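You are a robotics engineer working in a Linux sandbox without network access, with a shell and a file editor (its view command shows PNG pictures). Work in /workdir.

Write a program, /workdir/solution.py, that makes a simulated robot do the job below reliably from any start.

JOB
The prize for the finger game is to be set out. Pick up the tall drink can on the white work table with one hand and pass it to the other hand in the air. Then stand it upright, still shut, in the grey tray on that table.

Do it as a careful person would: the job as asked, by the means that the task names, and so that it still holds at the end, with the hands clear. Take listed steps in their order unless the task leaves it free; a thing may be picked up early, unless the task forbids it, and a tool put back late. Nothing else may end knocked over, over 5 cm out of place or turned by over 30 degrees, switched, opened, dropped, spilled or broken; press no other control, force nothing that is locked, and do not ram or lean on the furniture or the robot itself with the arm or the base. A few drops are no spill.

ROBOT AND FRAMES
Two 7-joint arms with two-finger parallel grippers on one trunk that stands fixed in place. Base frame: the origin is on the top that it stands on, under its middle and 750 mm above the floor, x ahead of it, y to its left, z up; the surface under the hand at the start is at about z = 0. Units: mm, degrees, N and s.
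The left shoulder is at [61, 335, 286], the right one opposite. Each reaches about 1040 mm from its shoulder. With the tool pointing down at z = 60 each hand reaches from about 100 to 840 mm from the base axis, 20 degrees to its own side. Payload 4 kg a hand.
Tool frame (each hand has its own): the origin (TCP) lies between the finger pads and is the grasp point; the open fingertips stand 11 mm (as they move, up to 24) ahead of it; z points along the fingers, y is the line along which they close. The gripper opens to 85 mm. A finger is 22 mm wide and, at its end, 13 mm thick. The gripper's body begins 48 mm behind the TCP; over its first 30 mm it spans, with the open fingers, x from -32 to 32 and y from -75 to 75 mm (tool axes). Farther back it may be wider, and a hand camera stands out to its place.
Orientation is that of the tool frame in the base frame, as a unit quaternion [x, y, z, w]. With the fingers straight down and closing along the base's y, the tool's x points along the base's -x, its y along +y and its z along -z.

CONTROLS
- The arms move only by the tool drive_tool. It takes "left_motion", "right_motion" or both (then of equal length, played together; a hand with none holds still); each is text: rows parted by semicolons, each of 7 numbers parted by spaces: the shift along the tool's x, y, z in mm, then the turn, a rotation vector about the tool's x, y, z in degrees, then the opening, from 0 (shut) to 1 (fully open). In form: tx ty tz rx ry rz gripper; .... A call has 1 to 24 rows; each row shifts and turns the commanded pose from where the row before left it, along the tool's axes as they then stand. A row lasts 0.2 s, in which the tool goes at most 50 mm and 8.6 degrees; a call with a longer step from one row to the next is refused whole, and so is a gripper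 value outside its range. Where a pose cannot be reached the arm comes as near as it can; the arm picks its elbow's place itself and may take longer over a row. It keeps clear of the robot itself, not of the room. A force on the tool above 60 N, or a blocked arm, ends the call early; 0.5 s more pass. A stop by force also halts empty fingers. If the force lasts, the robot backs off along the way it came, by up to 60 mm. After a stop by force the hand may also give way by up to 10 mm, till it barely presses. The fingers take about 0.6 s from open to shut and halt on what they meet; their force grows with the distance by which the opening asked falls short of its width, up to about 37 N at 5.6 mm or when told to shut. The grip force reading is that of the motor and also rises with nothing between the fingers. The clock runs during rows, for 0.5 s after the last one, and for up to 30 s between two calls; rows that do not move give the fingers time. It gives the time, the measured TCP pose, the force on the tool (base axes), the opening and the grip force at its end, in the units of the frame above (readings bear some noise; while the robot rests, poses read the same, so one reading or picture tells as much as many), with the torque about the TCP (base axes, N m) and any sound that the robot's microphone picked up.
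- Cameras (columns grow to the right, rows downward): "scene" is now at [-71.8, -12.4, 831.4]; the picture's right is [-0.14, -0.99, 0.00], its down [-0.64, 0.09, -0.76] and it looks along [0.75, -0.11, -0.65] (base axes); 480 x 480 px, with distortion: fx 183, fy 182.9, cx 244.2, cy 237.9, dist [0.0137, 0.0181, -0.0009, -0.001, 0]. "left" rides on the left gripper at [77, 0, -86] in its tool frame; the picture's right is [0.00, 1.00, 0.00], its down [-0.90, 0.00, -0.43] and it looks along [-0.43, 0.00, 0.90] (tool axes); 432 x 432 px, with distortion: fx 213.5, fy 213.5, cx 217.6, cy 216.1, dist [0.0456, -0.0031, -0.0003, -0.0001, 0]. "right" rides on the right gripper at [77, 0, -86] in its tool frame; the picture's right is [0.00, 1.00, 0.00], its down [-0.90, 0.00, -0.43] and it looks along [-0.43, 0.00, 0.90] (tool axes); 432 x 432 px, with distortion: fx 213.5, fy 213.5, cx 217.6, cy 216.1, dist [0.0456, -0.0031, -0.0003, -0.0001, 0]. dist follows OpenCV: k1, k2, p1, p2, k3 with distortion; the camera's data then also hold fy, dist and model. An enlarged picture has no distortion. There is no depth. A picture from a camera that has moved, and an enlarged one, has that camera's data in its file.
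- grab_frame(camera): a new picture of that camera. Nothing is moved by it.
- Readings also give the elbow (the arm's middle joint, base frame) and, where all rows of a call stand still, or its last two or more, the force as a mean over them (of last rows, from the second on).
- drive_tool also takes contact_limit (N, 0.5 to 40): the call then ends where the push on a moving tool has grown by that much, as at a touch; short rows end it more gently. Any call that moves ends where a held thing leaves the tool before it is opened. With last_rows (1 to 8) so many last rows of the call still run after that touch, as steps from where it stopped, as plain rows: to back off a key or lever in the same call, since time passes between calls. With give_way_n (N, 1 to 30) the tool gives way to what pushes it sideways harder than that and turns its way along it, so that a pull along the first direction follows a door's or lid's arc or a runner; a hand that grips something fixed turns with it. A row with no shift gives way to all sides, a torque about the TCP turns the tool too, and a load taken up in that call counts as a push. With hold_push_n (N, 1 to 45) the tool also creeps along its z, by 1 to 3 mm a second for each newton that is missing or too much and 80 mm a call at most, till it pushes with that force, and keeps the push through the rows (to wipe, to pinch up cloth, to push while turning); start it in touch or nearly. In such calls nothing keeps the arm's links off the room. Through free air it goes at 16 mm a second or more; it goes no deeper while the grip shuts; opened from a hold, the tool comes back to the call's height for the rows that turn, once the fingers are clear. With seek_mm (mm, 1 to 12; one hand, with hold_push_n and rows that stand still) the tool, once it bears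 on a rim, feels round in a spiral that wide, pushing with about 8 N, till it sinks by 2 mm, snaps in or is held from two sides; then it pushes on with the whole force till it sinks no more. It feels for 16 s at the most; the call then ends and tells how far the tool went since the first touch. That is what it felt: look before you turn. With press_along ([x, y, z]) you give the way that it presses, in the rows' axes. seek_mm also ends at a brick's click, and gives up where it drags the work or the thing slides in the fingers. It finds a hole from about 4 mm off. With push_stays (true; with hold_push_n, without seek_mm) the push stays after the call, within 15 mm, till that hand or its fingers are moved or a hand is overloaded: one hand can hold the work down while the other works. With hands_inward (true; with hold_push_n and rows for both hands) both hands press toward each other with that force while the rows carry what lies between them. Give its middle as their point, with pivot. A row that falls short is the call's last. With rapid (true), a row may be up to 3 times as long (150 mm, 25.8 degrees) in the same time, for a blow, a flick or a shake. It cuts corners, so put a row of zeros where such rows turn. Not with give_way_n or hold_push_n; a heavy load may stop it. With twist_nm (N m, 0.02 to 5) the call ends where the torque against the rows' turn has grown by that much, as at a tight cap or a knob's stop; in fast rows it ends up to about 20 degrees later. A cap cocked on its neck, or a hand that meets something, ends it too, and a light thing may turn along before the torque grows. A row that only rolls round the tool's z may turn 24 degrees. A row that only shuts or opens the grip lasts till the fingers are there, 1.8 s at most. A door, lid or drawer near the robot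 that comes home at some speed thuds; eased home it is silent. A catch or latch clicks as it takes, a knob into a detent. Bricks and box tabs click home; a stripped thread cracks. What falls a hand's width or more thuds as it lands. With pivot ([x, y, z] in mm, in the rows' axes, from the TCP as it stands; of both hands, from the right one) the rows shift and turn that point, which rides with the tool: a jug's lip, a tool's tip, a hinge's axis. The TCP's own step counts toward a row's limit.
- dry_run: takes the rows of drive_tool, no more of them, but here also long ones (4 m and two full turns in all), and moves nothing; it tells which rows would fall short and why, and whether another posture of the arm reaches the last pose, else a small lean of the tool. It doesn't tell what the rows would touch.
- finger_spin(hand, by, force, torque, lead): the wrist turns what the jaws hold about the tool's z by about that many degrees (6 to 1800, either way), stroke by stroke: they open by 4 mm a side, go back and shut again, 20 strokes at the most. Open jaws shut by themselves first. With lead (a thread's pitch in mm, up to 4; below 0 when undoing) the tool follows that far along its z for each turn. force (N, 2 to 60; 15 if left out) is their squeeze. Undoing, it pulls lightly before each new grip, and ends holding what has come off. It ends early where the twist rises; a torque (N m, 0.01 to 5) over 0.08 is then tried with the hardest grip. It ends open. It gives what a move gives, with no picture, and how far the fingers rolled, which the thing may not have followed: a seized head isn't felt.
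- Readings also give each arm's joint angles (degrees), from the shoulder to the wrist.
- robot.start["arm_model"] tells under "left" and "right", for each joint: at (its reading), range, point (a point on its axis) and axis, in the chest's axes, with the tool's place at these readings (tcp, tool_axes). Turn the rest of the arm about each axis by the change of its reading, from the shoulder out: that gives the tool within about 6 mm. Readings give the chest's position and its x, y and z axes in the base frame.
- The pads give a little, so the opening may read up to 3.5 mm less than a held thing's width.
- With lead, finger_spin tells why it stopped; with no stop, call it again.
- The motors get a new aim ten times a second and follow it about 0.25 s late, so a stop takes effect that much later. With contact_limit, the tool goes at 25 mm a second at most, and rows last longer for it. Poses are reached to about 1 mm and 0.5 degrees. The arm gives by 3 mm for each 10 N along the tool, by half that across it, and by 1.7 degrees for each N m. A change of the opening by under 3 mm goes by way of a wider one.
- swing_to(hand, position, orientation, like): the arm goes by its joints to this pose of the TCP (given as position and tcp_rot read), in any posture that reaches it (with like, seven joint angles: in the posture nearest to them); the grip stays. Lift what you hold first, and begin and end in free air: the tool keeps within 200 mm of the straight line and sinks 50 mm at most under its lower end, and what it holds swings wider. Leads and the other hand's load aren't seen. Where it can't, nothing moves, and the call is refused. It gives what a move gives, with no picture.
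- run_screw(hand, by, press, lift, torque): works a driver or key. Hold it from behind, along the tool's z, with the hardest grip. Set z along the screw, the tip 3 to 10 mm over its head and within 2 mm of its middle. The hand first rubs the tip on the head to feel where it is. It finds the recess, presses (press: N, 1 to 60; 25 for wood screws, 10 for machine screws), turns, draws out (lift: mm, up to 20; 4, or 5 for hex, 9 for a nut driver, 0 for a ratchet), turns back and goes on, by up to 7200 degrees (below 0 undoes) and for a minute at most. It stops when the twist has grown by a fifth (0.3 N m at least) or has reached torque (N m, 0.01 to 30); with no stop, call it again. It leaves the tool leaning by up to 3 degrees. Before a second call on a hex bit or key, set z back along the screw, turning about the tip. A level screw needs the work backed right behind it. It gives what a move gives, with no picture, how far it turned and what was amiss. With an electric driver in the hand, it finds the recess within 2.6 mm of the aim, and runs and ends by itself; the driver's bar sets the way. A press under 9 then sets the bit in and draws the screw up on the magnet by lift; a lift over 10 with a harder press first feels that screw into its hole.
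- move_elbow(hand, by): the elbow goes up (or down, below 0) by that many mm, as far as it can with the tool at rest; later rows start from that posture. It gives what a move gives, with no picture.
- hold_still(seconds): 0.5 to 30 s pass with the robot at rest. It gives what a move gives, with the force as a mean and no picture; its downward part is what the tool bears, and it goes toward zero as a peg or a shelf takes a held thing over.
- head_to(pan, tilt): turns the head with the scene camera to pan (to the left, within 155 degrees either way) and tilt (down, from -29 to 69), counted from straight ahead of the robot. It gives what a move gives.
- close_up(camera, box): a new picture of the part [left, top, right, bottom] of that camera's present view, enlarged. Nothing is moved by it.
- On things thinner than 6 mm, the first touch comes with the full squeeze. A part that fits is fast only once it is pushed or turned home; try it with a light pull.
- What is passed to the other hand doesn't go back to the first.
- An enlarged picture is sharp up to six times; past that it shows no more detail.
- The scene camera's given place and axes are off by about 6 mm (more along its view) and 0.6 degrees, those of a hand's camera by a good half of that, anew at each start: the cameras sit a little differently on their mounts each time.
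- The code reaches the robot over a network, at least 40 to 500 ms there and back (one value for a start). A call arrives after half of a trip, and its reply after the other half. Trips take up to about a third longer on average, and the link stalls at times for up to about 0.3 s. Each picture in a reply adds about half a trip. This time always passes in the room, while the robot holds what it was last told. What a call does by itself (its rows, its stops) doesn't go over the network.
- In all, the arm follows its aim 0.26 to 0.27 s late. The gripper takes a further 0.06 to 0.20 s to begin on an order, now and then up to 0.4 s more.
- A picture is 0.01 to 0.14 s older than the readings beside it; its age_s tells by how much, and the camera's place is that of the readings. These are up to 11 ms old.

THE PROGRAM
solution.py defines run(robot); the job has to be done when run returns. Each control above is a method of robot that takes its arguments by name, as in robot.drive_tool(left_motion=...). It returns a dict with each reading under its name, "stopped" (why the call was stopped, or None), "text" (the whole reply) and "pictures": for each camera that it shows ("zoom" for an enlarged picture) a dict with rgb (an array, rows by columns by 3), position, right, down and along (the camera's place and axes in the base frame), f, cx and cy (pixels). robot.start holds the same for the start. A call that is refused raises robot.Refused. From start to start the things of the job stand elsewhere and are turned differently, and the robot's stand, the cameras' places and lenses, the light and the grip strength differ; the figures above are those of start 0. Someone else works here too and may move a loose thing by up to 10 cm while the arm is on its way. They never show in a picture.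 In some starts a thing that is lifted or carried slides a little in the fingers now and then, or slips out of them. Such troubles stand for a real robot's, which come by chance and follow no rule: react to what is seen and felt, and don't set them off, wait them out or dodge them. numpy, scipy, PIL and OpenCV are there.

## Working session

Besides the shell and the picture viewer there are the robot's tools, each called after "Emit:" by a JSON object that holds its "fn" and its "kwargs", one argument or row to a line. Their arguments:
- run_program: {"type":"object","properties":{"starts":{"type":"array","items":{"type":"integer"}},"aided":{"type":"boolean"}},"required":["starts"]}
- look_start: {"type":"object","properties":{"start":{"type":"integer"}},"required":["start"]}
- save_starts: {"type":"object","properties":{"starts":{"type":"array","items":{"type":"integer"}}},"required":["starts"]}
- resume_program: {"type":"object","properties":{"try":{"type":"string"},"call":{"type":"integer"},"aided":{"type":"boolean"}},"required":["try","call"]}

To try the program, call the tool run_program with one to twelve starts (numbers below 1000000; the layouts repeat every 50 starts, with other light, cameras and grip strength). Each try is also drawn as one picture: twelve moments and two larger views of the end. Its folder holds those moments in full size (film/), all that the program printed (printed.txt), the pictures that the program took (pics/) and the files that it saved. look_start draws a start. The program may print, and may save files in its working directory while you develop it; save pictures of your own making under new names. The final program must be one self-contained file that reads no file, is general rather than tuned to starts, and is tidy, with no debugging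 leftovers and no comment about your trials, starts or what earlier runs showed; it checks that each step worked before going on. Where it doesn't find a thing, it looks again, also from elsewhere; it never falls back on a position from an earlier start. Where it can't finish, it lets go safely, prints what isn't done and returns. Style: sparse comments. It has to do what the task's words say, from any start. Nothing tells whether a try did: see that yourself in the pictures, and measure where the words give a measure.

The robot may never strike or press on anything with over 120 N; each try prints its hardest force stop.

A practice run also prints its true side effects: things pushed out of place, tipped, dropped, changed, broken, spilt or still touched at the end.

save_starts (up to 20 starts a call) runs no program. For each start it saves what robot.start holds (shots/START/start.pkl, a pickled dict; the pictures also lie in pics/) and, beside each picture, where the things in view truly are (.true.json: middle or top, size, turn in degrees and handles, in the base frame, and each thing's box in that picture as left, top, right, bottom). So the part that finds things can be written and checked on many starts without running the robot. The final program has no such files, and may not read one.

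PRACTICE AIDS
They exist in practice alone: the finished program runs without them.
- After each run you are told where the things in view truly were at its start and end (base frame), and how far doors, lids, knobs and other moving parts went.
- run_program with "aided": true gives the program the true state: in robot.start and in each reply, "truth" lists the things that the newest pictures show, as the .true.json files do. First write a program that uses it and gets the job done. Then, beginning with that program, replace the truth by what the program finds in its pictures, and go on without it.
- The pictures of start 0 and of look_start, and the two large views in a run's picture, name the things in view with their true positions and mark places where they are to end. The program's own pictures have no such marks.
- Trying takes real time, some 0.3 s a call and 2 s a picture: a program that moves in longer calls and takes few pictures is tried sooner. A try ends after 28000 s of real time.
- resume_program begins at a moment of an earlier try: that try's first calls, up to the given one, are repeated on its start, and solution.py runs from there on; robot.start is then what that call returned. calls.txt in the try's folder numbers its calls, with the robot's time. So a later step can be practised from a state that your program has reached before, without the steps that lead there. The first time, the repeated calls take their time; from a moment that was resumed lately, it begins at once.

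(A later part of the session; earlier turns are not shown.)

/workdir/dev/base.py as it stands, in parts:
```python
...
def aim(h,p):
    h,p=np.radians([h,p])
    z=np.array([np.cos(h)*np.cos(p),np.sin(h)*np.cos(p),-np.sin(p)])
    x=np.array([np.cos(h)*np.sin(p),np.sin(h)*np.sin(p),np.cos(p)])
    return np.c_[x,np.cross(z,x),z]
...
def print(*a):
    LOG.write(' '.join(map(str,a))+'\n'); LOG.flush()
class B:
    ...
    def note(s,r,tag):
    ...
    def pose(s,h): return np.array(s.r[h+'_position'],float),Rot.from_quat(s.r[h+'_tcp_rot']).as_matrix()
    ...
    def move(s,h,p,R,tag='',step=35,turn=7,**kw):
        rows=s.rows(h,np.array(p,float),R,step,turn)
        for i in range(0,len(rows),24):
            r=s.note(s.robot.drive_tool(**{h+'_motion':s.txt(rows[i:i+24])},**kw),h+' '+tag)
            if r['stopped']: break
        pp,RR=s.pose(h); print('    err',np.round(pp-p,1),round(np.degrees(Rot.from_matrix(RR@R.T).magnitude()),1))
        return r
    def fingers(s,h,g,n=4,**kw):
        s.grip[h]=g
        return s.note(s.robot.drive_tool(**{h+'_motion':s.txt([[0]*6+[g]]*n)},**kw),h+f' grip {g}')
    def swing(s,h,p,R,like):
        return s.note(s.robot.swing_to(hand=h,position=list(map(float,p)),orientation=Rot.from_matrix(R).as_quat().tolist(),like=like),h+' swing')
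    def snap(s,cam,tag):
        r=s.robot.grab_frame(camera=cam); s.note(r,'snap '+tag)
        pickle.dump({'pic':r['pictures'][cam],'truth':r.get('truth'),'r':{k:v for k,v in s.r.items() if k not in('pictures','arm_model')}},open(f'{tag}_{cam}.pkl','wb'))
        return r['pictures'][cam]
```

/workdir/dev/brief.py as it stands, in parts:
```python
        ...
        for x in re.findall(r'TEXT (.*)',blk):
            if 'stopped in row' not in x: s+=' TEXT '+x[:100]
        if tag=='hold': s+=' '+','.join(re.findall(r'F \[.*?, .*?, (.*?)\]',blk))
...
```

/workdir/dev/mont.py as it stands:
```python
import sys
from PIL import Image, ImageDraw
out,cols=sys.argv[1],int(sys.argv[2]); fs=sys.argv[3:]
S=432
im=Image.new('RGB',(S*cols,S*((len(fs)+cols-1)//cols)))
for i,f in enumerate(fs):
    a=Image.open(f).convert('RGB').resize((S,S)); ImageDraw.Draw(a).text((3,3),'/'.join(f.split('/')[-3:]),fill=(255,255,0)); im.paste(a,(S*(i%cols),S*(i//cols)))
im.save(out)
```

Emit:
{"fn": "run_program", "kwargs": {
  "starts": [1,2,3,7,14,16,18,20,23,24],
  "aided": true
}}

```text
start 1: the program ran to its end; ended at 84 s after 45 calls; force stops 0; side effects: can broken; picture: runs/006_start1/film.png
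truly, at the start (base frame, mm): beer can middle [657.0, -213.0, 84.0], turned 172.0 degrees; print tray top [588.0, 27.0, 3.0], turned 10.0 degrees; ring pull middle [657.0, -214.0, 165.0], turned 172.0 degrees; sponge middle [385.0, -335.0, 16.0]; tumbler middle [500.0, -450.0, 46.0], turned -90.0 degrees; printed block middle [385.0, 60.0, 11.0], turned -86.0 degrees; scrap cup middle [340.0, -470.0, 33.0], turned -90.0 degrees; support scrap middle [357.0, -470.0, 10.0], turned -10.0 degrees; support scrap middle [332.0, -456.0, 10.0], turned -90.0 degrees; support scrap middle [332.0, -484.0, 10.0], turned -50.0 degrees; kitchen scale middle [260.0, 260.0, 9.0], turned -90.0 degrees; sanding block middle [210.0, -320.0, 15.0], turned 5.0 degrees; pliers middle [238.0, -207.0, 8.0], turned -20.0 degrees; glue stick middle [530.0, -570.0, 49.0], turned -90.0 degrees; printed gear middle [238.0, 25.0, 9.0], turned -73.0 degrees; printed gear middle [210.0, 70.0, 9.0], turned -90.0 degrees
truly, at the end (base frame, mm): beer can middle [585.0, 26.0, 88.0], turned -131.0 degrees; print tray top [588.0, 27.0, 3.0], turned 10.0 degrees; ring pull middle [586.0, 25.0, 169.0], turned -131.0 degrees; printed block middle [385.0, 60.0, 11.0], turned -86.0 degrees; sponge middle [385.0, -335.0, 16.0]; kitchen scale middle [260.0, 260.0, 9.0], turned -90.0 degrees; printed gear middle [238.0, 25.0, 9.0], turned -73.0 degrees; tumbler middle [500.0, -450.0, 46.0], turned -90.0 degrees; printed gear middle [210.0, 70.0, 9.0], turned -90.0 degrees; printed gear middle [190.0, 18.0, 9.0], turned -56.0 degrees; kitchen scale tare button middle [174.0, 205.0, 19.0], slid to -0.0 (shut 0.0, open 2.0); pliers middle [238.0, -207.0, 8.0], turned -20.0 degrees; scrap cup middle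 [340.0, -470.0, 33.0], turned -90.0 degrees; glue stick middle [530.0, -570.0, 49.0], turned -90.0 degrees; sanding block middle [210.0, -320.0, 15.0], turned 5.0 degrees; hex key middle [250.0, 460.0, 3.0], turned -10.0 degrees
truly, parts that move: kitchen scale tare button slides from 0 (shut) to 2 (open) mm: -0 at the start, -0 to -0 on the way, -0 at the end

start 2: the program ran to its end; ended at 43 s after 20 calls; force stops 0; side effects: can is still touched; picture: runs/006_start2/film.png
truly, at the start (base frame, mm): beer can middle [733.0, -11.0, 84.0], turned 149.0 degrees; print tray top [560.0, 161.0, 3.0], turned -90.0 degrees; sponge middle [435.0, -285.0, 16.0]; printed block middle [435.0, 110.0, 11.0], turned -86.0 degrees; kitchen scale middle [310.0, 310.0, 9.0], turned -90.0 degrees; tumbler middle [550.0, -400.0, 46.0], turned -90.0 degrees; ring pull middle [733.0, -12.0, 165.0], turned 149.0 degrees; kitchen scale tare button middle [224.0, 255.0, 19.0], slid to -0.0 (shut 0.0, open 2.0); scrap cup middle [390.0, -420.0, 33.0], turned -90.0 degrees; support scrap middle [382.0, -406.0, 10.0], turned -90.0 degrees; support scrap middle [407.0, -420.0, 10.0], turned -10.0 degrees; printed gear middle [260.0, 120.0, 9.0], turned -90.0 degrees; pliers middle [288.0, -158.0, 8.0], turned -20.0 degrees; sanding block middle [260.0, -270.0, 15.0], turned 5.0 degrees; printed gear middle [288.0, 75.0, 9.0], turned -73.0 degrees; support scrap middle [382.0, -434.0, 10.0], turned -50.0 degrees
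truly, at the end (base frame, mm): beer can middle [736.0, 1.0, 86.0], turned 149.0 degrees; print tray top [560.0, 161.0, 3.0], turned -90.0 degrees; ring pull middle [730.0, 8.0, 167.0], turned 149.0 degrees; printed block middle [435.0, 110.0, 11.0], turned -86.0 degrees; kitchen scale middle [310.0, 310.0, 9.0], turned -90.0 degrees; kitchen scale tare button middle [224.0, 255.0, 19.0], slid to -0.0 (shut 0.0, open 2.0); printed gear middle [260.0, 120.0, 9.0], turned -90.0 degrees; printed gear middle [288.0, 75.0, 9.0], turned -73.0 degrees; hex key middle [300.0, 510.0, 3.0], turned -10.0 degrees; printed gear middle [240.0, 68.0, 9.0], turned -56.0 degrees; sponge middle [435.0, -285.0, 16.0]
truly, parts that move: kitchen scale tare button slides from 0 (shut) to 2 (open) mm: -0 at the start, -0 to -0 on the way, -0 at the end

start 3: the program ran to its end; ended at 79 s after 45 calls; force stops 0; side effects: none; picture: runs/006_start3/film.png
truly, at the start (base frame, mm): beer can middle [743.0, -289.0, 84.0], turned -140.0 degrees; print tray top [510.0, 111.0, 3.0], turned -90.0 degrees; tumbler middle [500.0, -450.0, 46.0], turned -90.0 degrees; ring pull middle [743.0, -290.0, 165.0], turned -140.0 degrees; glue stick middle [530.0, -570.0, 49.0], turned -90.0 degrees; sponge middle [385.0, -335.0, 16.0]; scrap cup middle [340.0, -470.0, 33.0], turned -90.0 degrees; support scrap middle [357.0, -470.0, 10.0], turned -10.0 degrees; support scrap middle [332.0, -456.0, 10.0], turned -90.0 degrees; printed block middle [385.0, 60.0, 11.0], turned -86.0 degrees; support scrap middle [332.0, -484.0, 10.0], turned -50.0 degrees; bed cleaner bottle trigger middle [479.0, -739.0, 180.0], turned to -0.0 degrees (shut 0.0, open 20.0); bed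 cleaner bottle middle [490.0, -710.0, 112.0], turned 70.0 degrees; sanding block middle [210.0, -320.0, 15.0], turned 5.0 degrees; marker pen middle [195.0, -460.0, 9.0], turned -78.0 degrees; pliers middle [238.0, -208.0, 8.0], turned -20.0 degrees
truly, at the end (base frame, mm): beer can middle [510.0, 109.0, 88.0], turned -74.0 degrees; print tray top [510.0, 111.0, 3.0], turned -90.0 degrees; ring pull middle [511.0, 109.0, 169.0], turned -74.0 degrees; printed block middle [385.0, 60.0, 11.0], turned -86.0 degrees; kitchen scale middle [260.0, 260.0, 9.0], turned -90.0 degrees; kitchen scale tare button middle [174.0, 205.0, 19.0], slid to -0.0 (shut 0.0, open 2.0); printed gear middle [210.0, 70.0, 9.0], turned -90.0 degrees; printed gear middle [238.0, 25.0, 9.0], turned -73.0 degrees; sponge middle [385.0, -335.0, 16.0]; hex key middle [250.0, 460.0, 3.0], turned -10.0 degrees; printed gear middle [190.0, 18.0, 9.0], turned -56.0 degrees; tumbler middle [500.0, -450.0, 46.0], turned -90.0 degrees; pliers middle [238.0, -208.0, 8.0], turned -20.0 degrees; scrap cup middle [340.0, -470.0, 33.0], turned -90.0 degrees; glue stick middle [530.0, -570.0, 49.0], turned -90.0 degrees; sanding block middle [210.0, -320.0, 15.0], turned 5.0 degrees
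truly, parts that move: bed cleaner bottle trigger turns from 0 (shut) to 20 (open) degrees: -0 at the start, -0 to -0 on the way, -0 at the end; kitchen scale tare button slides from 0 (shut) to 2 (open) mm: -0 at the start, -0 to -0 on the way, -0 at the end

start 7: the program ran to its end; ended at 75 s after 45 calls; force stops 0; side effects: none; picture: runs/006_start7/film.png
truly, at the start (base frame, mm): beer can middle [874.0, -177.0, 84.0], turned -9.0 degrees; print tray top [510.0, 161.0, 3.0], turned -90.0 degrees; printed block middle [385.0, 110.0, 11.0], turned -86.0 degrees; tumbler middle [500.0, -400.0, 46.0], turned -90.0 degrees; sponge middle [385.0, -285.0, 16.0]; glue stick middle [530.0, -520.0, 49.0], turned -90.0 degrees; printed gear middle [238.0, 75.0, 9.0], turned -73.0 degrees; scrap cup middle [340.0, -420.0, 33.0], turned -90.0 degrees; printed gear middle [210.0, 120.0, 9.0], turned -90.0 degrees; printed gear middle [190.0, 68.0, 9.0], turned -56.0 degrees; kitchen scale middle [260.0, 310.0, 9.0], turned -90.0 degrees; bed cleaner bottle middle [490.0, -660.0, 112.0], turned 70.0 degrees; bed cleaner bottle trigger middle [480.0, -689.0, 180.0], turned to -0.0 degrees (shut 0.0, open 20.0); sanding block middle [210.0, -270.0, 15.0], turned 5.0 degrees; pliers middle [238.0, -157.0, 8.0], turned -20.0 degrees; marker pen middle [195.0, -410.0, 9.0], turned -78.0 degrees
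truly, at the end (base frame, mm): beer can middle [510.0, 159.0, 88.0], turned 49.0 degrees; print tray top [510.0, 161.0, 3.0], turned -90.0 degrees; ring pull middle [510.0, 159.0, 169.0], turned 49.0 degrees; printed block middle [385.0, 110.0, 11.0], turned -86.0 degrees; kitchen scale middle [260.0, 310.0, 9.0], turned -90.0 degrees; kitchen scale tare button middle [174.0, 255.0, 19.0], slid to -0.0 (shut 0.0, open 2.0); printed gear middle [210.0, 120.0, 9.0], turned -90.0 degrees; printed gear middle [238.0, 75.0, 9.0], turned -73.0 degrees; sponge middle [385.0, -285.0, 16.0]; tumbler middle [500.0, -400.0, 46.0], turned -90.0 degrees; hex key middle [250.0, 510.0, 3.0], turned -10.0 degrees; printed gear middle [190.0, 68.0, 9.0], turned -56.0 degrees; glue stick middle [530.0, -520.0, 49.0], turned -90.0 degrees; scrap cup middle [340.0, -420.0, 33.0], turned -90.0 degrees; pliers middle [238.0, -157.0, 8.0], turned -20.0 degrees; sanding block middle [210.0, -270.0, 15.0], turned 5.0 degrees
truly, parts that move: bed cleaner bottle trigger turns from 0 (shut) to 20 (open) degrees: -0 at the start, -0 to -0 on the way, -0 at the end; kitchen scale tare button slides from 0 (shut) to 2 (open) mm: -0 at the start, -0 to -0 on the way, -0 at the end

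start 14: the program ran to its end; ended at 86 s after 45 calls; force stops 0; side effects: none; picture: runs/006_start14/film.png
truly, at the start (base frame, mm): beer can middle [805.0, -183.0, 84.0], turned 67.0 degrees; print tray top [532.0, 0.0, 3.0], turned 92.0 degrees; printed block middle [385.0, 110.0, 11.0], turned -86.0 degrees; sponge middle [385.0, -285.0, 16.0]; printed gear middle [238.0, 75.0, 9.0], turned -73.0 degrees; tumbler middle [500.0, -400.0, 46.0], turned -90.0 degrees; printed gear middle [210.0, 120.0, 9.0], turned -90.0 degrees; printed gear middle [190.0, 68.0, 9.0], turned -56.0 degrees; ring pull middle [804.0, -183.0, 165.0], turned 67.0 degrees; kitchen scale middle [260.0, 310.0, 9.0], turned -90.0 degrees; scrap cup middle [340.0, -420.0, 33.0], turned -90.0 degrees; support scrap middle [357.0, -420.0, 10.0], turned -10.0 degrees; support scrap middle [332.0, -406.0, 10.0], turned -90.0 degrees; glue stick middle [530.0, -520.0, 49.0], turned -90.0 degrees; kitchen scale tare button middle [174.0, 255.0, 19.0], slid to -0.0 (shut 0.0, open 2.0); support scrap middle [332.0, -434.0, 10.0], turned -50.0 degrees
truly, at the end (base frame, mm): beer can middle [534.0, -1.0, 88.0], turned 124.0 degrees; print tray top [532.0, 0.0, 3.0], turned 92.0 degrees; printed block middle [385.0, 110.0, 11.0], turned -86.0 degrees; ring pull middle [533.0, -1.0, 169.0], turned 124.0 degrees; printed gear middle [238.0, 75.0, 9.0], turned -73.0 degrees; printed gear middle [210.0, 120.0, 9.0], turned -90.0 degrees; sponge middle [385.0, -285.0, 16.0]; tumbler middle [500.0, -400.0, 46.0], turned -90.0 degrees; printed gear middle [190.0, 68.0, 9.0], turned -56.0 degrees; kitchen scale middle [260.0, 310.0, 9.0], turned -90.0 degrees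; kitchen scale tare button middle [174.0, 255.0, 19.0], slid to -0.0 (shut 0.0, open 2.0); pliers middle [238.0, -158.0, 8.0], turned -20.0 degrees; glue stick middle [530.0, -520.0, 49.0], turned -90.0 degrees; scrap cup middle [340.0, -420.0, 33.0], turned -90.0 degrees; sanding block middle [210.0, -270.0, 15.0], turned 5.0 degrees
truly, parts that move: kitchen scale tare button slides from 0 (shut) to 2 (open) mm: -0 at the start, -0 to -0 on the way, -0 at the end; bed cleaner bottle trigger turns from 0 (shut) to 20 (open) degrees: -0 at the start, -0 to -0 on the way, -0 at the end

start 16: the program ran to its end; ended at 76 s after 45 calls; force stops 0; side effects: none; picture: runs/006_start16/film.png
truly, at the start (base frame, mm): beer can middle [790.0, 35.0, 84.0], turned -3.0 degrees; print tray top [587.0, 105.0, 3.0], turned -123.0 degrees; sponge middle [385.0, -235.0, 16.0]; tumbler middle [500.0, -350.0, 46.0], turned -90.0 degrees; scrap cup middle [340.0, -370.0, 33.0], turned -90.0 degrees; support scrap middle [357.0, -370.0, 10.0], turned -10.0 degrees; support scrap middle [332.0, -356.0, 10.0], turned -90.0 degrees; glue stick middle [530.0, -470.0, 49.0], turned -90.0 degrees; support scrap middle [332.0, -384.0, 10.0], turned -50.0 degrees; printed block middle [385.0, 160.0, 11.0], turned -86.0 degrees; ring pull middle [790.0, 36.0, 165.0], turned -3.0 degrees; pliers middle [238.0, -108.0, 8.0], turned -20.0 degrees; sanding block middle [210.0, -220.0, 15.0], turned 5.0 degrees; kitchen scale middle [260.0, 360.0, 9.0], turned -90.0 degrees; kitchen scale tare button middle [174.0, 305.0, 19.0], slid to -0.0 (shut 0.0, open 2.0); printed gear middle [238.0, 125.0, 9.0], turned -73.0 degrees
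truly, at the end (base frame, mm): beer can middle [590.0, 102.0, 88.0], turned 41.0 degrees; print tray top [587.0, 105.0, 3.0], turned -123.0 degrees; ring pull middle [589.0, 103.0, 169.0], turned 41.0 degrees; printed block middle [385.0, 160.0, 11.0], turned -86.0 degrees; tumbler middle [500.0, -350.0, 46.0], turned -90.0 degrees; sponge middle [385.0, -235.0, 16.0]; printed gear middle [238.0, 125.0, 9.0], turned -73.0 degrees; kitchen scale middle [260.0, 360.0, 9.0], turned -90.0 degrees; printed gear middle [210.0, 170.0, 9.0], turned -90.0 degrees; glue stick middle [530.0, -470.0, 49.0], turned -90.0 degrees; scrap cup middle [340.0, -370.0, 33.0], turned -90.0 degrees; printed gear middle [190.0, 118.0, 9.0], turned -56.0 degrees; kitchen scale tare button middle [174.0, 305.0, 19.0], slid to -0.0 (shut 0.0, open 2.0); pliers middle [238.0, -108.0, 8.0], turned -20.0 degrees; sanding block middle [210.0, -220.0, 15.0], turned 5.0 degrees; bed cleaner bottle middle [490.0, -610.0, 112.0], turned 70.0 degrees
truly, parts that move: kitchen scale tare button slides from 0 (shut) to 2 (open) mm: -0 at the start, -0 to -0 on the way, -0 at the end; bed cleaner bottle trigger turns from 0 (shut) to 20 (open) degrees: -0 at the start, -0 to -0 on the way, -0 at the end

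start 18: the program ran to its end; ended at 69 s after 45 calls; force stops 0; side effects: none; picture: runs/006_start18/film.png
truly, at the start (base frame, mm): beer can middle [893.0, -166.0, 84.0], turned -10.0 degrees; print tray top [588.0, 85.0, 3.0], turned 97.0 degrees; sponge middle [435.0, -285.0, 16.0]; tumbler middle [550.0, -400.0, 46.0], turned -90.0 degrees; printed block middle [435.0, 110.0, 11.0], turned -86.0 degrees; scrap cup middle [390.0, -420.0, 33.0], turned -90.0 degrees; support scrap middle [382.0, -406.0, 10.0], turned -90.0 degrees; support scrap middle [407.0, -420.0, 10.0], turned -10.0 degrees; printed gear middle [288.0, 75.0, 9.0], turned -73.0 degrees; pliers middle [288.0, -158.0, 8.0], turned -20.0 degrees; sanding block middle [260.0, -270.0, 15.0], turned 5.0 degrees; support scrap middle [382.0, -434.0, 10.0], turned -50.0 degrees; printed gear middle [260.0, 120.0, 9.0], turned -90.0 degrees; kitchen scale middle [310.0, 310.0, 9.0], turned -90.0 degrees; printed gear middle [240.0, 68.0, 9.0], turned -56.0 degrees; kitchen scale tare button middle [224.0, 255.0, 19.0], slid to -0.0 (shut 0.0, open 2.0)
truly, at the end (base frame, mm): beer can middle [590.0, 82.0, 88.0], turned 44.0 degrees; print tray top [588.0, 85.0, 3.0], turned 97.0 degrees; ring pull middle [589.0, 82.0, 169.0], turned 44.0 degrees; printed block middle [435.0, 110.0, 11.0], turned -86.0 degrees; sponge middle [435.0, -285.0, 16.0]; kitchen scale middle [310.0, 310.0, 9.0], turned -90.0 degrees; printed gear middle [288.0, 75.0, 9.0], turned -73.0 degrees; tumbler middle [550.0, -400.0, 46.0], turned -90.0 degrees; printed gear middle [260.0, 120.0, 9.0], turned -90.0 degrees; printed gear middle [240.0, 68.0, 9.0], turned -56.0 degrees; kitchen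 scale tare button middle [224.0, 255.0, 19.0], slid to -0.0 (shut 0.0, open 2.0); scrap cup middle [390.0, -420.0, 33.0], turned -90.0 degrees; pliers middle [288.0, -158.0, 8.0], turned -20.0 degrees; glue stick middle [580.0, -520.0, 49.0], turned -90.0 degrees; sanding block middle [260.0, -270.0, 15.0], turned 5.0 degrees; hex key middle [300.0, 510.0, 3.0], turned -10.0 degrees
truly, parts that move: kitchen scale tare button slides from 0 (shut) to 2 (open) mm: -0 at the start, -0 to -0 on the way, -0 at the end

start 20: the program ran to its end; ended at 84 s after 45 calls; force stops 0; side effects: none; picture: runs/006_start20/film.png
truly, at the start (base frame, mm): beer can middle [783.0, 63.0, 84.0], turned -15.0 degrees; print tray top [593.0, 126.0, 3.0], turned 87.0 degrees; printed block middle [435.0, 160.0, 11.0], turned -86.0 degrees; kitchen scale middle [310.0, 360.0, 9.0], turned -90.0 degrees; sponge middle [435.0, -235.0, 16.0]; printed gear middle [288.0, 125.0, 9.0], turned -73.0 degrees; printed gear middle [260.0, 170.0, 9.0], turned -90.0 degrees; ring pull middle [783.0, 63.0, 165.0], turned -15.0 degrees; pliers middle [288.0, -108.0, 8.0], turned -20.0 degrees; kitchen scale tare button middle [224.0, 305.0, 19.0], slid to -0.0 (shut 0.0, open 2.0); printed gear middle [240.0, 118.0, 9.0], turned -56.0 degrees; sanding block middle [260.0, -220.0, 15.0], turned 5.0 degrees; tumbler middle [550.0, -350.0, 46.0], turned -90.0 degrees; scrap cup middle [390.0, -370.0, 33.0], turned -90.0 degrees; support scrap middle [407.0, -370.0, 10.0], turned -10.0 degrees; support scrap middle [382.0, -384.0, 10.0], turned -50.0 degrees
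truly, at the end (base frame, mm): beer can middle [595.0, 125.0, 88.0], turned 27.0 degrees; print tray top [593.0, 126.0, 3.0], turned 87.0 degrees; ring pull middle [595.0, 126.0, 169.0], turned 27.0 degrees; printed block middle [435.0, 160.0, 11.0], turned -86.0 degrees; sponge middle [435.0, -235.0, 16.0]; tumbler middle [550.0, -350.0, 46.0], turned -90.0 degrees; kitchen scale middle [310.0, 360.0, 9.0], turned -90.0 degrees; printed gear middle [288.0, 125.0, 9.0], turned -73.0 degrees; printed gear middle [260.0, 170.0, 9.0], turned -90.0 degrees; scrap cup middle [390.0, -370.0, 33.0], turned -90.0 degrees; printed gear middle [240.0, 118.0, 9.0], turned -56.0 degrees; kitchen scale tare button middle [224.0, 305.0, 19.0], slid to -0.0 (shut 0.0, open 2.0); glue stick middle [580.0, -470.0, 49.0], turned -90.0 degrees; pliers middle [288.0, -108.0, 8.0], turned -20.0 degrees; sanding block middle [260.0, -220.0, 15.0], turned 5.0 degrees; hex key middle [300.0, 560.0, 3.0], turned -10.0 degrees
truly, parts that move: kitchen scale tare button slides from 0 (shut) to 2 (open) mm: -0 at the start, -0 to -0 on the way, -0 at the end; bed cleaner bottle trigger turns from 0 (shut) to 20 (open) degrees: -0 at the start, -0 to -0 on the way, -0 at the end

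start 23: the program ran to its end; ended at 73 s after 45 calls; force stops 0; side effects: none; picture: runs/006_start23/film.png
truly, at the start (base frame, mm): beer can middle [727.0, 53.0, 84.0], turned 24.0 degrees; print tray top [510.0, 211.0, 3.0], turned -90.0 degrees; sponge middle [385.0, -235.0, 16.0]; tumbler middle [500.0, -350.0, 46.0], turned -90.0 degrees; pliers middle [238.0, -108.0, 8.0], turned -20.0 degrees; sanding block middle [210.0, -220.0, 15.0], turned 5.0 degrees; ring pull middle [727.0, 53.0, 165.0], turned 24.0 degrees; scrap cup middle [340.0, -370.0, 33.0], turned -90.0 degrees; support scrap middle [357.0, -370.0, 10.0], turned -10.0 degrees; printed block middle [385.0, 160.0, 11.0], turned -86.0 degrees; support scrap middle [332.0, -384.0, 10.0], turned -50.0 degrees; kitchen scale middle [260.0, 360.0, 9.0], turned -90.0 degrees; printed gear middle [238.0, 125.0, 9.0], turned -73.0 degrees; glue stick middle [530.0, -470.0, 49.0], turned -90.0 degrees; marker pen middle [195.0, -360.0, 9.0], turned -78.0 degrees; printed gear middle [190.0, 118.0, 9.0], turned -56.0 degrees
truly, at the end (base frame, mm): beer can middle [512.0, 211.0, 88.0], turned 68.0 degrees; print tray top [510.0, 211.0, 3.0], turned -90.0 degrees; ring pull middle [511.0, 211.0, 169.0], turned 68.0 degrees; printed block middle [385.0, 160.0, 11.0], turned -86.0 degrees; kitchen scale middle [260.0, 360.0, 9.0], turned -90.0 degrees; tumbler middle [500.0, -350.0, 46.0], turned -90.0 degrees; sponge middle [385.0, -235.0, 16.0]; kitchen scale tare button middle [174.0, 305.0, 19.0], slid to -0.0 (shut 0.0, open 2.0); printed gear middle [210.0, 170.0, 9.0], turned -90.0 degrees; printed gear middle [238.0, 125.0, 9.0], turned -73.0 degrees; hex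 key middle [250.0, 560.0, 3.0], turned -10.0 degrees; printed gear middle [190.0, 118.0, 9.0], turned -56.0 degrees; glue stick middle [530.0, -470.0, 49.0], turned -90.0 degrees; scrap cup middle [340.0, -370.0, 33.0], turned -90.0 degrees; pliers middle [238.0, -108.0, 8.0], turned -20.0 degrees; sanding block middle [210.0, -220.0, 15.0], turned 5.0 degrees
truly, parts that move: bed cleaner bottle trigger turns from 0 (shut) to 20 (open) degrees: -0 at the start, -0 to -0 on the way, -0 at the end; kitchen scale tare button slides from 0 (shut) to 2 (open) mm: -0 at the start, -0 to -0 on the way, -0 at the end

start 24: the program ran to its end; ended at 84 s after 45 calls; force stops 0; side effects: none; picture: runs/006_start24/film.png
truly, at the start (base frame, mm): beer can middle [601.0, -274.0, 84.0], turned 145.0 degrees; print tray top [510.0, 161.0, 3.0], turned -90.0 degrees; ring pull middle [601.0, -275.0, 165.0], turned 145.0 degrees; sponge middle [385.0, -285.0, 16.0]; tumbler middle [500.0, -400.0, 46.0], turned -90.0 degrees; scrap cup middle [340.0, -420.0, 33.0], turned -90.0 degrees; printed block middle [385.0, 110.0, 11.0], turned -86.0 degrees; support scrap middle [357.0, -420.0, 10.0], turned -10.0 degrees; support scrap middle [332.0, -406.0, 10.0], turned -90.0 degrees; support scrap middle [332.0, -434.0, 10.0], turned -50.0 degrees; glue stick middle [530.0, -520.0, 49.0], turned -90.0 degrees; sanding block middle [210.0, -270.0, 15.0], turned 5.0 degrees; printed gear middle [238.0, 75.0, 9.0], turned -73.0 degrees; pliers middle [238.0, -157.0, 8.0], turned -20.0 degrees; printed gear middle [210.0, 120.0, 9.0], turned -90.0 degrees; marker pen middle [195.0, -410.0, 9.0], turned -78.0 degrees
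truly, at the end (base frame, mm): beer can middle [511.0, 159.0, 88.0], turned -152.0 degrees; print tray top [510.0, 161.0, 3.0], turned -90.0 degrees; ring pull middle [512.0, 158.0, 169.0], turned -152.0 degrees; printed block middle [385.0, 110.0, 11.0], turned -86.0 degrees; kitchen scale middle [260.0, 310.0, 9.0], turned -90.0 degrees; kitchen scale tare button middle [174.0, 255.0, 19.0], slid to -0.0 (shut 0.0, open 2.0); printed gear middle [210.0, 120.0, 9.0], turned -90.0 degrees; printed gear middle [238.0, 75.0, 9.0], turned -73.0 degrees; sponge middle [385.0, -285.0, 16.0]; tumbler middle [500.0, -400.0, 46.0], turned -90.0 degrees; hex key middle [250.0, 510.0, 3.0], turned -10.0 degrees; printed gear middle [190.0, 68.0, 9.0], turned -56.0 degrees; glue stick middle [530.0, -520.0, 49.0], turned -90.0 degrees; scrap cup middle [340.0, -420.0, 33.0], turned -90.0 degrees; pliers middle [238.0, -157.0, 8.0], turned -20.0 degrees; sanding block middle [210.0, -270.0, 15.0], turned 5.0 degrees
truly, parts that move: bed cleaner bottle trigger turns from 0 (shut) to 20 (open) degrees: -0 at the start, -0 to -0 on the way, -0 at the end; kitchen scale tare button slides from 0 (shut) to 2 (open) mm: -0 at the start, -0 to -0 on the way, -0 at the end
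```

```bash
cd /workdir; python3 dev/brief.py runs/006_*; python3 - <<'E'
import re
t=open('/workdir/runs/006_start1/log.txt').read()
for blk in re.split(r'\n(?=\[)',t):
    if re.match(r'\[(left in|left grip|right grip|hold|left down|right in)',blk): print('\n'.join(l[:105] for l in blk.split('\n')[:3]))
E
```

```text
== runs/006_start1
start:[657,-213,84]t0 TRAY[588.0, 27.0, 3.0]10.0 | : TEXT taken | : TEXT taken | : TEXT taken | : TEXT taken | : TEXT taken | : TEXT taken | right lift:[657,-211,139]t0 | hold: -0.2,-5.5 | : TEXT taken | right carry:[581,-77,142]t0 | : TEXT taken | : TEXT taken | : TEXT taken | left in: ERRerr [-0.2 -0.5  3.8] 0.1 | left grip 0.0: TEXT heard: crack | right grip 1.0:[580,-80,140]t1 | hold: 0.1,-0.7 | : TEXT taken | : TEXT taken | : TEXT taken | left up:[580,-79,147]t1 | hold: -4.3,0.4 | left carry:[590,30,146]t2 | : TEXT taken | : TEXT taken | left carry2:[587,27,148]t1 | left down:[586,27,88]t1 | hold: -5.9,-0.2 | : TEXT taken | : TEXT taken | : TEXT taken
== runs/006_start14
start:[805,-183,84]t0 TRAY[532.0, 0.0, 3.0]92.0 | : TEXT taken | : TEXT taken | : TEXT taken | : TEXT taken | : TEXT taken | : TEXT taken | right lift:[804,-183,142]t0 | hold: -0.7,-5.1 | : TEXT taken | right carry:[579,-82,143]t0 | : TEXT taken | : TEXT taken | : TEXT taken | hold: -0.4,-0.3 | : TEXT taken | : TEXT taken | : TEXT taken | left up:[581,-81,151]t1 | hold: -5.3,-0.7 | left carry:[533,-1,151]t1 | : TEXT taken | : TEXT taken | left down:[533,-2,88]t0 | hold: -5.2,0.2 | : TEXT taken | : TEXT taken | : TEXT taken
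== runs/006_start16
start:[790,35,84]t0 TRAY[587.0, 105.0, 3.0]-123.0 | right up: ERRerr [-3.9 -1.2  1.1] 0.2 | : TEXT taken | : TEXT taken | : TEXT taken | : TEXT taken | : TEXT taken | : TEXT taken | right lift:[790,35,142]t1 | hold: -0.5,-5.2 | : TEXT taken | right carry:[582,-82,143]t0 | : TEXT taken | : TEXT taken | : TEXT taken | hold: -0.1,-1.0 | : TEXT taken | : TEXT taken | : TEXT taken | left up:[581,-83,151]t1 | hold: -5.0,-0.1 | left carry:[587,103,151]t0 | : TEXT taken | : TEXT taken | left carry2:[590,102,152]t1 | left down:[589,102,88]t0 | hold: -4.7,0.0 | : TEXT taken | : TEXT taken | : TEXT taken
== runs/006_start18
start:[893,-166,84]t0 TRAY[588.0, 85.0, 3.0]97.0 | : TEXT taken | : TEXT taken | : TEXT taken | : TEXT taken | : TEXT taken | : TEXT taken | right lift:[894,-165,142]t0 | hold: -0.2,-4.5 | : TEXT taken | right carry:[581,-78,143]t0 | : TEXT taken | : TEXT taken | : TEXT taken | hold: -0.2,0.3 | : TEXT taken | : TEXT taken | : TEXT taken | left up:[580,-82,153]t1 | hold: -5.2,0.7 | left carry:[587,87,142]t3 | : TEXT taken | : TEXT taken | left down:[587,86,89]t3 | hold: -4.6,0.9 | left grip 1.0:[590,82,88]t0 | : TEXT taken | : TEXT taken | : TEXT taken
== runs/006_start2
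start:[733,-11,84]t0 TRAY[560.0, 161.0, 3.0]-90.0 | : TEXT taken | : TEXT taken | : TEXT taken | : TEXT taken | : TEXT taken | : TEXT taken | right lift:[736,1,86]t7 STOP stopped in row 4 (right hand): the held thing left the tool; the commanded pose is now the measured one ERRerr [ 3.1 -1.6  5.9] 0.7 | hold: 0.0,2.6 | : TEXT taken | : TEXT taken
== runs/006_start20
start:[783,63,84]t0 TRAY[593.0, 126.0, 3.0]87.0 | : TEXT taken | : TEXT taken | : TEXT taken | : TEXT taken | : TEXT taken | : TEXT taken | right lift:[783,64,143]t1 | hold: -0.1,-6.0 | : TEXT taken | right carry:[580,-80,143]t1 | : TEXT taken | : TEXT taken | : TEXT taken | hold: -0.3,-0.2 | : TEXT taken | : TEXT taken | : TEXT taken | left up:[580,-81,154]t0 | hold: -5.1,0.0 | left carry:[594,125,153]t0 | : TEXT taken | : TEXT taken | left down:[595,124,88]t1 | hold: -4.7,0.2 | : TEXT taken | : TEXT taken | : TEXT taken
== runs/006_start23
start:[727,53,84]t0 TRAY[510.0, 211.0, 3.0]-90.0 | : TEXT taken | : TEXT taken | : TEXT taken | : TEXT taken | : TEXT taken | : TEXT taken | right lift:[726,53,141]t0 | hold: 0.4,-4.5 | : TEXT taken | right carry:[579,-80,142]t0 | : TEXT taken | : TEXT taken | : TEXT taken | hold: 0.4,-0.5 | : TEXT taken | : TEXT taken | : TEXT taken | left up:[579,-80,152]t1 | hold: -5.3,-0.4 | left carry:[508,210,149]t1 | : TEXT taken | : TEXT taken | left carry2:[511,212,151]t1 | left down:[512,211,88]t0 | hold: -4.5,-0.3 | : TEXT taken | : TEXT taken | : TEXT taken
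== runs/006_start24
start:[601,-274,84]t0 TRAY[510.0, 161.0, 3.0]-90.0 | : TEXT taken | : TEXT taken | : TEXT taken | : TEXT taken | : TEXT taken | : TEXT taken | right lift:[602,-274,144]t0 | hold: -0.5,-5.4 | : TEXT taken | right carry:[582,-79,144]t1 | : TEXT taken | : TEXT taken | : TEXT taken | hold: -0.4,0.8 | : TEXT taken | : TEXT taken | : TEXT taken | left up:[581,-81,152]t1 | hold: -4.6,0.0 | left carry:[510,158,153]t1 | : TEXT taken | : TEXT taken | left carry2:[511,158,151]t1 | left down:[511,158,88]t0 | hold: -5.8,0.6 | : TEXT taken | : TEXT taken | : TEXT taken
== runs/006_start3
start:[743,-289,84]t0 TRAY[510.0, 111.0, 3.0]-90.0 | : TEXT taken | : TEXT taken | : TEXT taken | : TEXT taken | : TEXT taken | : TEXT taken | right lift:[743,-288,143]t0 | hold: -0.4,-5.0 | : TEXT taken | right carry:[579,-82,144]t0 | : TEXT taken | : TEXT taken | : TEXT taken | right grip 1.0:[582,-83,144]t0 | hold: -0.5,-0.3 | : TEXT taken | : TEXT taken | : TEXT taken | left up:[580,-82,155]t1 | hold: -5.2,0.6 | left carry:[511,110,158]t0 | : TEXT taken | : TEXT taken | left carry2:[511,109,155]t0 | left down:[508,109,88]t0 | hold: -5.4,0.0 | : TEXT taken | : TEXT taken | : TEXT taken
== runs/006_start7
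start:[874,-177,84]t0 TRAY[510.0, 161.0, 3.0]-90.0 | : TEXT taken | : TEXT taken | : TEXT taken | : TEXT taken | right pre: ERRerr [-0.6 -3.5  0.4] 0.4 | : TEXT taken | : TEXT taken | right lift:[876,-174,141]t0 | hold: -0.1,-3.9 | : TEXT taken | right carry:[580,-80,146]t0 | : TEXT taken | : TEXT taken | : TEXT taken | hold: -0.2,0.1 | : TEXT taken | : TEXT taken | : TEXT taken | left up:[581,-81,157]t0 | hold: -5.6,-0.6 | left carry:[511,160,158]t1 | : TEXT taken | : TEXT taken | left carry2:[510,160,156]t0 | left down:[511,159,88]t0 | hold: -4.2,0.8 | : TEXT taken | : TEXT taken | : TEXT taken
[right in] t=36.6 stop=None pics=[]
    left [499.9, 249.9, 300.0] F [-0.5, -0.2, -0.2] T [0.0, -0.02, 0.02] op 85.3 gf 0.0 q [-32.5, 21.8, -
    right [656.2, -213.5, 128.7] F [0.7, 0.2, -0.5] T [0.0, 0.0, 0.01] op 85.1 gf 0.0 q [-12.5, 48.3, -10
[right grip 0.0] t=38.7 stop=None pics=[]
    left [499.9, 249.9, 300.0] F [0.5, -0.1, -0.2] T [0.0, -0.01, 0.0] op 85.3 gf 0.0 q [-32.5, 21.8, -2.
    right [656.4, -213.9, 129.3] F [-1.4, -0.3, 2.4] T [0.0, -0.13, 0.01] op 64.8 gf 42.0 q [-12.6, 48.1,
[hold] t=41.8 stop=None pics=[]
    left [499.9, 249.9, 299.9] F [-0.2, -0.3, -0.2] T [0.02, 0.0, 0.01] op 85.3 gf 0.1 q [-32.5, 21.8, -2
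    right [656.0, -212.0, 184.4] F [-0.3, -1.0, -5.5] T [-0.01, 0.0, -0.04] op 64.8 gf 42.0 q [-14.2, 39.
[left in] t=55.5 stop=None pics=[]
    left [579.8, -80.5, 129.8] F [0.2, 0.1, 0.7] T [0.01, 0.01, 0.03] op 85.3 gf 0.0 q [3.0, 64.9, -19.4,
    right [581.4, -78.5, 186.9] F [-0.5, -0.2, -4.2] T [0.02, 0.02, -0.01] op 64.8 gf 42.4 q [-15.0, 47.6
[left grip 0.0] t=58.2 stop=None pics=[]
    left [581.6, -78.8, 129.1] F [1.7, 1.2, 0.1] T [0.04, 0.14, 0.15] op 56.3 gf 36.3 q [3.4, 64.7, -18.7
    right [581.2, -79.8, 186.7] F [-1.3, -2.1, -5.6] T [-0.17, -0.05, -0.14] op 57.0 gf 37.2 q [-15.1, 47
[right grip 1.0] t=60.2 stop=None pics=[]
    left [580.2, -81.3, 128.5] F [-0.5, 0.0, 0.4] T [-0.03, 0.03, 0.02] op 56.8 gf 36.8 q [3.6, 65.0, -18
    right [581.4, -78.1, 187.4] F [0.0, -0.7, -0.5] T [0.0, -0.01, -0.02] op 84.9 gf 0.0 q [-15.2, 47.7, 
[hold] t=61.7 stop=None pics=[]
    left [580.2, -81.2, 128.5] F [-0.9, 0.4, 0.1] T [0.01, 0.01, 0.0] op 56.8 gf 37.5 q [3.6, 65.0, -18.8
    right [581.4, -78.1, 187.4] F [-0.1, 0.1, -0.7] T [0.01, 0.02, 0.01] op 84.9 gf 0.1 q [-15.2, 47.7, -
[hold] t=68.2 stop=None pics=[]
    left [579.4, -79.2, 135.4] F [0.0, -0.3, -4.3] T [0.01, -0.01, 0.01] op 56.8 gf 37.0 q [3.2, 63.7, -1
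    right [561.7, -187.0, 235.2] F [-1.1, -0.6, 0.4] T [0.04, 0.03, 0.0] op 84.9 gf 0.1 q [-25.5, 41.1, -
[left down] t=76.0 stop=stopped in row 15 (left hand): the force on the tool changed by as much as was as
    left [585.7, 26.4, 76.6] F [-1.6, -1.0, -3.8] T [0.04, 0.01, 0.03] op 56.8 gf 37.0 q [-5.5, 71.2, -14
    right [561.7, -187.1, 235.2] F [-0.7, 0.3, -0.2] T [0.01, 0.01, -0.02] op 84.9 gf 0.1 q [-25.5, 41.1,
[hold] t=77.4 stop=None pics=[]
    left [585.7, 26.1, 76.8] F [-0.5, 0.5, -5.9] T [0.03, 0.01, 0.0] op 56.8 gf 36.8 q [-5.5, 71.2, -14.6
    right [561.7, -187.1, 235.2] F [-0.4, -0.6, -0.2] T [0.0, -0.02, 0.0] op 84.9 gf 0.1 q [-25.5, 41.1, 
[left grip 1.0] t=79.6 stop=None pics=[]
    left [585.7, 26.2, 76.7] F [0.6, 0.6, -0.1] T [-0.02, 0.0, -0.01] op 85.2 gf 0.0 q [-5.5, 71.2, -14.6
    right [561.6, -187.1, 235.2] F [-1.1, -0.2, 0.2] T [0.01, 0.01, -0.03] op 84.9 gf 0.1 q [-25.5, 41.1,
```

```bash
cd /workdir; sed -i "s/if 'stopped in row' not in x:/if 'stopped in row' not in x and not x.startswith('taken'):/" dev/brief.py; python3 - <<'E'
import re,glob
for d in sorted(glob.glob('runs/006_*')):
    t=open(d+'/log.txt').read(); o=[]
    for blk in re.split(r'\n(?=\[)',t):
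        if re.match(r'\[(left grip 0|right grip 0|right lift|left up)',blk): o.append(re.findall(r'op (\S+) gf (\S+)',blk))
    print(d,o[1:])
t=open('runs/006_start2/log.txt').read()
for blk in re.split(r'\n(?=\[)',t)[-5:]: print('\n'.join(l[:150] for l in blk.split('\n') if not l.startswith('    left')))
E
cd runs/006_start2; python3 ../../dev/mont.py /workdir/pics/r6.png 3 $(ls pics/*_right.png | tail -1) $(ls film/*|tail -2)
```

```text
runs/006_start1 [[('85.3', '0.0'), ('64.8', '42.0')], [('85.3', '0.2'), ('64.8', '42.2')], [('56.3', '36.3'), ('57.0', '37.2')], [('56.8', '36.9'), ('84.9', '0.0')]]
runs/006_start14 [[('85.2', '0.0'), ('64.6', '27.3')], [('85.2', '0.0'), ('64.6', '27.7')], [('63.6', '27.4'), ('64.3', '26.7')], [('63.9', '27.6'), ('85.2', '0.1')]]
runs/006_start16 [[('85.1', '0.2'), ('63.5', '26.7')], [('85.1', '0.1'), ('63.5', '26.4')], [('63.6', '26.5'), ('63.1', '25.4')], [('63.6', '26.8'), ('84.9', '0.1')]]
runs/006_start18 [[('85.3', '0.1'), ('64.8', '39.0')], [('85.3', '0.1'), ('64.8', '39.0')], [('61.9', '37.4'), ('63.0', '33.2')], [('62.4', '39.1'), ('85.0', '0.1')]]
runs/006_start2 [[('85.0', '0.1'), ('63.1', '42.5')], [('85.0', '0.0'), ('0.1', '34.3')]]
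runs/006_start20 [[('85.2', '0.1'), ('64.9', '31.4')], [('85.2', '0.2'), ('64.9', '31.5')], [('63.9', '30.8'), ('63.9', '29.5')], [('64.7', '32.0'), ('85.1', '0.0')]]
runs/006_start23 [[('84.9', '0.1'), ('63.0', '35.7')], [('84.9', '0.3'), ('63.0', '35.5')], [('61.3', '31.9'), ('60.4', '32.8')], [('61.9', '32.7'), ('85.3', '0.1')]]
runs/006_start24 [[('85.4', '0.1'), ('65.4', '21.0')], [('85.4', '0.0'), ('65.4', '20.5')], [('64.8', '20.1'), ('64.9', '19.6')], [('65.3', '21.1'), ('85.2', '0.2')]]
runs/006_start3 [[('85.2', '0.1'), ('64.0', '37.5')], [('85.2', '0.1'), ('64.0', '37.8')], [('62.7', '35.8'), ('62.8', '30.6')], [('62.7', '37.0'), ('85.1', '0.0')]]
runs/006_start7 [[('85.2', '0.0'), ('64.8', '38.8')], [('85.2', '0.0'), ('64.8', '38.8')], [('61.3', '34.8'), ('62.2', '35.0')], [('61.6', '37.0'), ('85.2', '0.2')]]
[right grip 0.0] t=38.0 stop=None pics=[]
    right [734.5, -10.9, 127.1] F [-1.7, 0.3, 3.6] T [0.0, 0.09, 0.02] op 63.1 gf 42.5 q [0.9, 56.6, -20.6, 96.3, 41.5, -32.1, -5.9]
    can [734.0, -11.0, 84.0] 0 tray [560.0, 161.0, 3.0] -90.0 {}
[right lift] t=40.2 stop=stopped in row 4 (right hand): the held thing left the tool; the commanded pose is now the measured one pics=[]
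    right [736.1, -12.6, 191.9] F [1.0, -0.3, 3.4] T [-0.02, -0.06, 0.02] op 0.1 gf 34.3 q [-1.4, 50.0, -24.5, 96.3, 44.2, -25.8, -10.1]
    can [736.0, 1.0, 86.0] 7 tray [560.0, 161.0, 3.0] -90.0 {}
    TEXT stopped in row 4 (right hand): the held thing left the tool; the commanded pose is now the measured one
    err [ 3.1 -1.6  5.9] 0.7
[hold] t=41.5 stop=None pics=[]
    right [736.2, -13.0, 191.8] F [0.3, -1.2, 2.6] T [-0.01, -0.05, -0.04] op 0.1 gf 34.8 q [-1.4, 50.0, -24.4, 96.3, 44.2, -25.9, -10.1]
    can [736.0, 1.0, 86.0] 6 tray [560.0, 161.0, 3.0] -90.0 {}
[snap g] t=41.5 stop=None pics=['right']
    right [736.2, -13.0, 191.8] F [0.3, -1.2, 2.6] T [-0.01, -0.05, -0.04] op 0.1 gf 34.8 q [-1.4, 50.0, -24.4, 96.3, 44.2, -25.9, -10.1]
    can [736.0, 1.0, 86.0] 6 tray [560.0, 161.0, 3.0] -90.0 {}
    TEXT taken
[snap z] t=41.5 stop=None pics=['scene']
    right [736.2, -13.0, 191.8] F [0.3, -1.2, 2.6] T [-0.01, -0.05, -0.04] op 0.1 gf 34.8 q [-1.4, 50.0, -24.4, 96.3, 44.2, -25.9, -10.1]
    can [736.0, 1.0, 86.0] 6 tray [560.0, 161.0, 3.0] -90.0 {}
    TEXT taken
```

View /workdir/pics/r6.png

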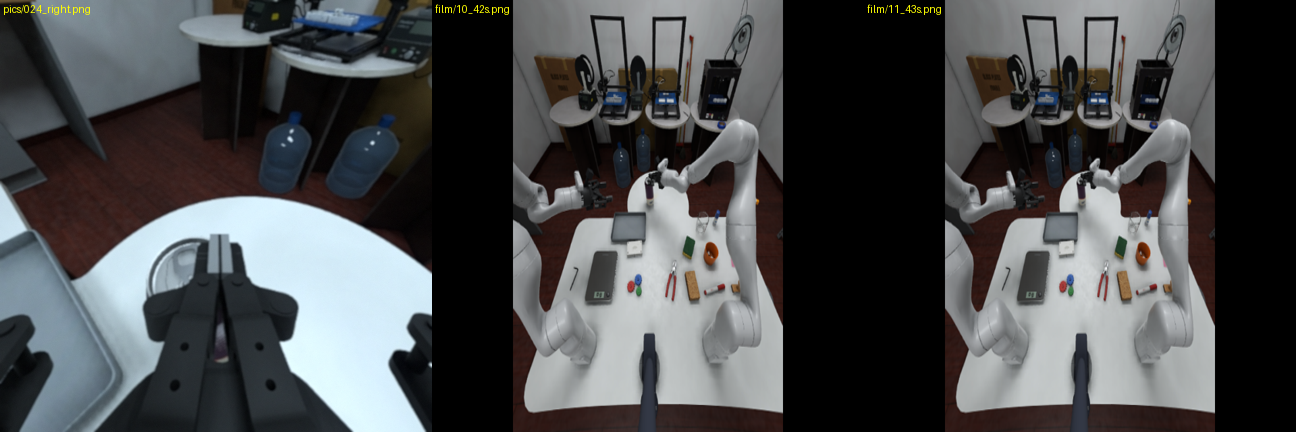

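```bash
cd /workdir; cat dev/base.py > solution.py; cat >> solution.py <<'E'
def run(robot):
    b=B(robot)
    for h in ('right','left'):
        p,R=b.pose(h); b.move(h,[p[0],p[1],330],R,'up')
    b.swing('right',[560,-270,320],aim(35,30),[-25,35,-20,130,45,-50,0])
    b.swing('left',[500,250,300],aim(-55,20),[-25,45,-10,125,70,-60,10])
    def lost(h):
        if b.r[h+'_gripper_force']<5:
            b.note(robot.hold_still(seconds=2),'hold'); b.snap(h,'z'); b.fingers(h,1.);b.note(robot.hold_still(seconds=2),'hold'); b.snap('scene','z'); return True
    for k in range(3):
        c=np.array(b.truth['beer can']['centre']); 
        rad=np.degrees(np.arctan2(c[1]+335,c[0]-61))
        R=aim(rad+20,25); g=np.array([c[0],c[1],123.])
        pre=g-110*R[:,2]
        b.move('right',pre+[0,0,60],R,'pre0')
        if np.linalg.norm(c-b.truth['beer can']['centre'])>4: continue
        b.move('right',pre,R,'pre')
        if np.linalg.norm(c-b.truth['beer can']['centre'])>4: continue
        b.move('right',g-55*R[:,2],R,'near',step=20)
        if np.linalg.norm(c-b.truth['beer can']['centre'])>4: b.move('right',pre,R,'back'); continue
        break
    b.move('right',g,R,'in',step=10,contact_limit=4)
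    for w in (64,63,60,61.5):
        b.fingers('right',.85); b.fingers('right',w/85)
    b.move('right',g+[0,0,50],R,'lift',step=10); b.note(robot.hold_still(seconds=0.5),'hold')
    if lost('right'): return
    H=np.array([580,-80,50.])
    Rr=aim(80,25); Rl=aim(-70,8)
    b.move('right',H+[0,0,123],Rr,'carry',step=25,turn=5)
    if lost('right'): return
    gl=H+[0,0,63]
    b.move('left',gl-120*Rl[:,2],Rl,'pre')
    if lost('right'): return
    b.move('left',gl,Rl,'in',step=10,contact_limit=4)
    b.fingers('left',61.5/85)
    b.fingers('right',1.); b.note(robot.hold_still(seconds=0.5),'hold')
    b.move('right',H+[0,0,123]-120*Rr[:,2],Rr,'back',step=20)
    b.move('left',gl+[0,0,10],Rl,'up'); b.note(robot.hold_still(seconds=0.5),'hold')
    if lost('left'): return
    t=np.array(b.truth['print tray']['top'])
    Rl=aim(-60,8)
    b.move('left',t+[0,0,63+57],Rl,'carry',step=25)
    if lost('left'): return
    t=np.array(b.truth['print tray']['top'])
    b.move('left',t+[0,0,63+57],Rl,'carry2',step=25)
    b.move('left',t+[0,0,63-10],Rl,'down',step=5,contact_limit=4)
    b.note(robot.hold_still(seconds=0.5),'hold')
    b.fingers('left',1.)
    p,_=b.pose('left')
    b.move('left',p-110*Rl[:,2]+[0,0,10],Rl,'back',step=15)
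E
```

```text
(no output)
```

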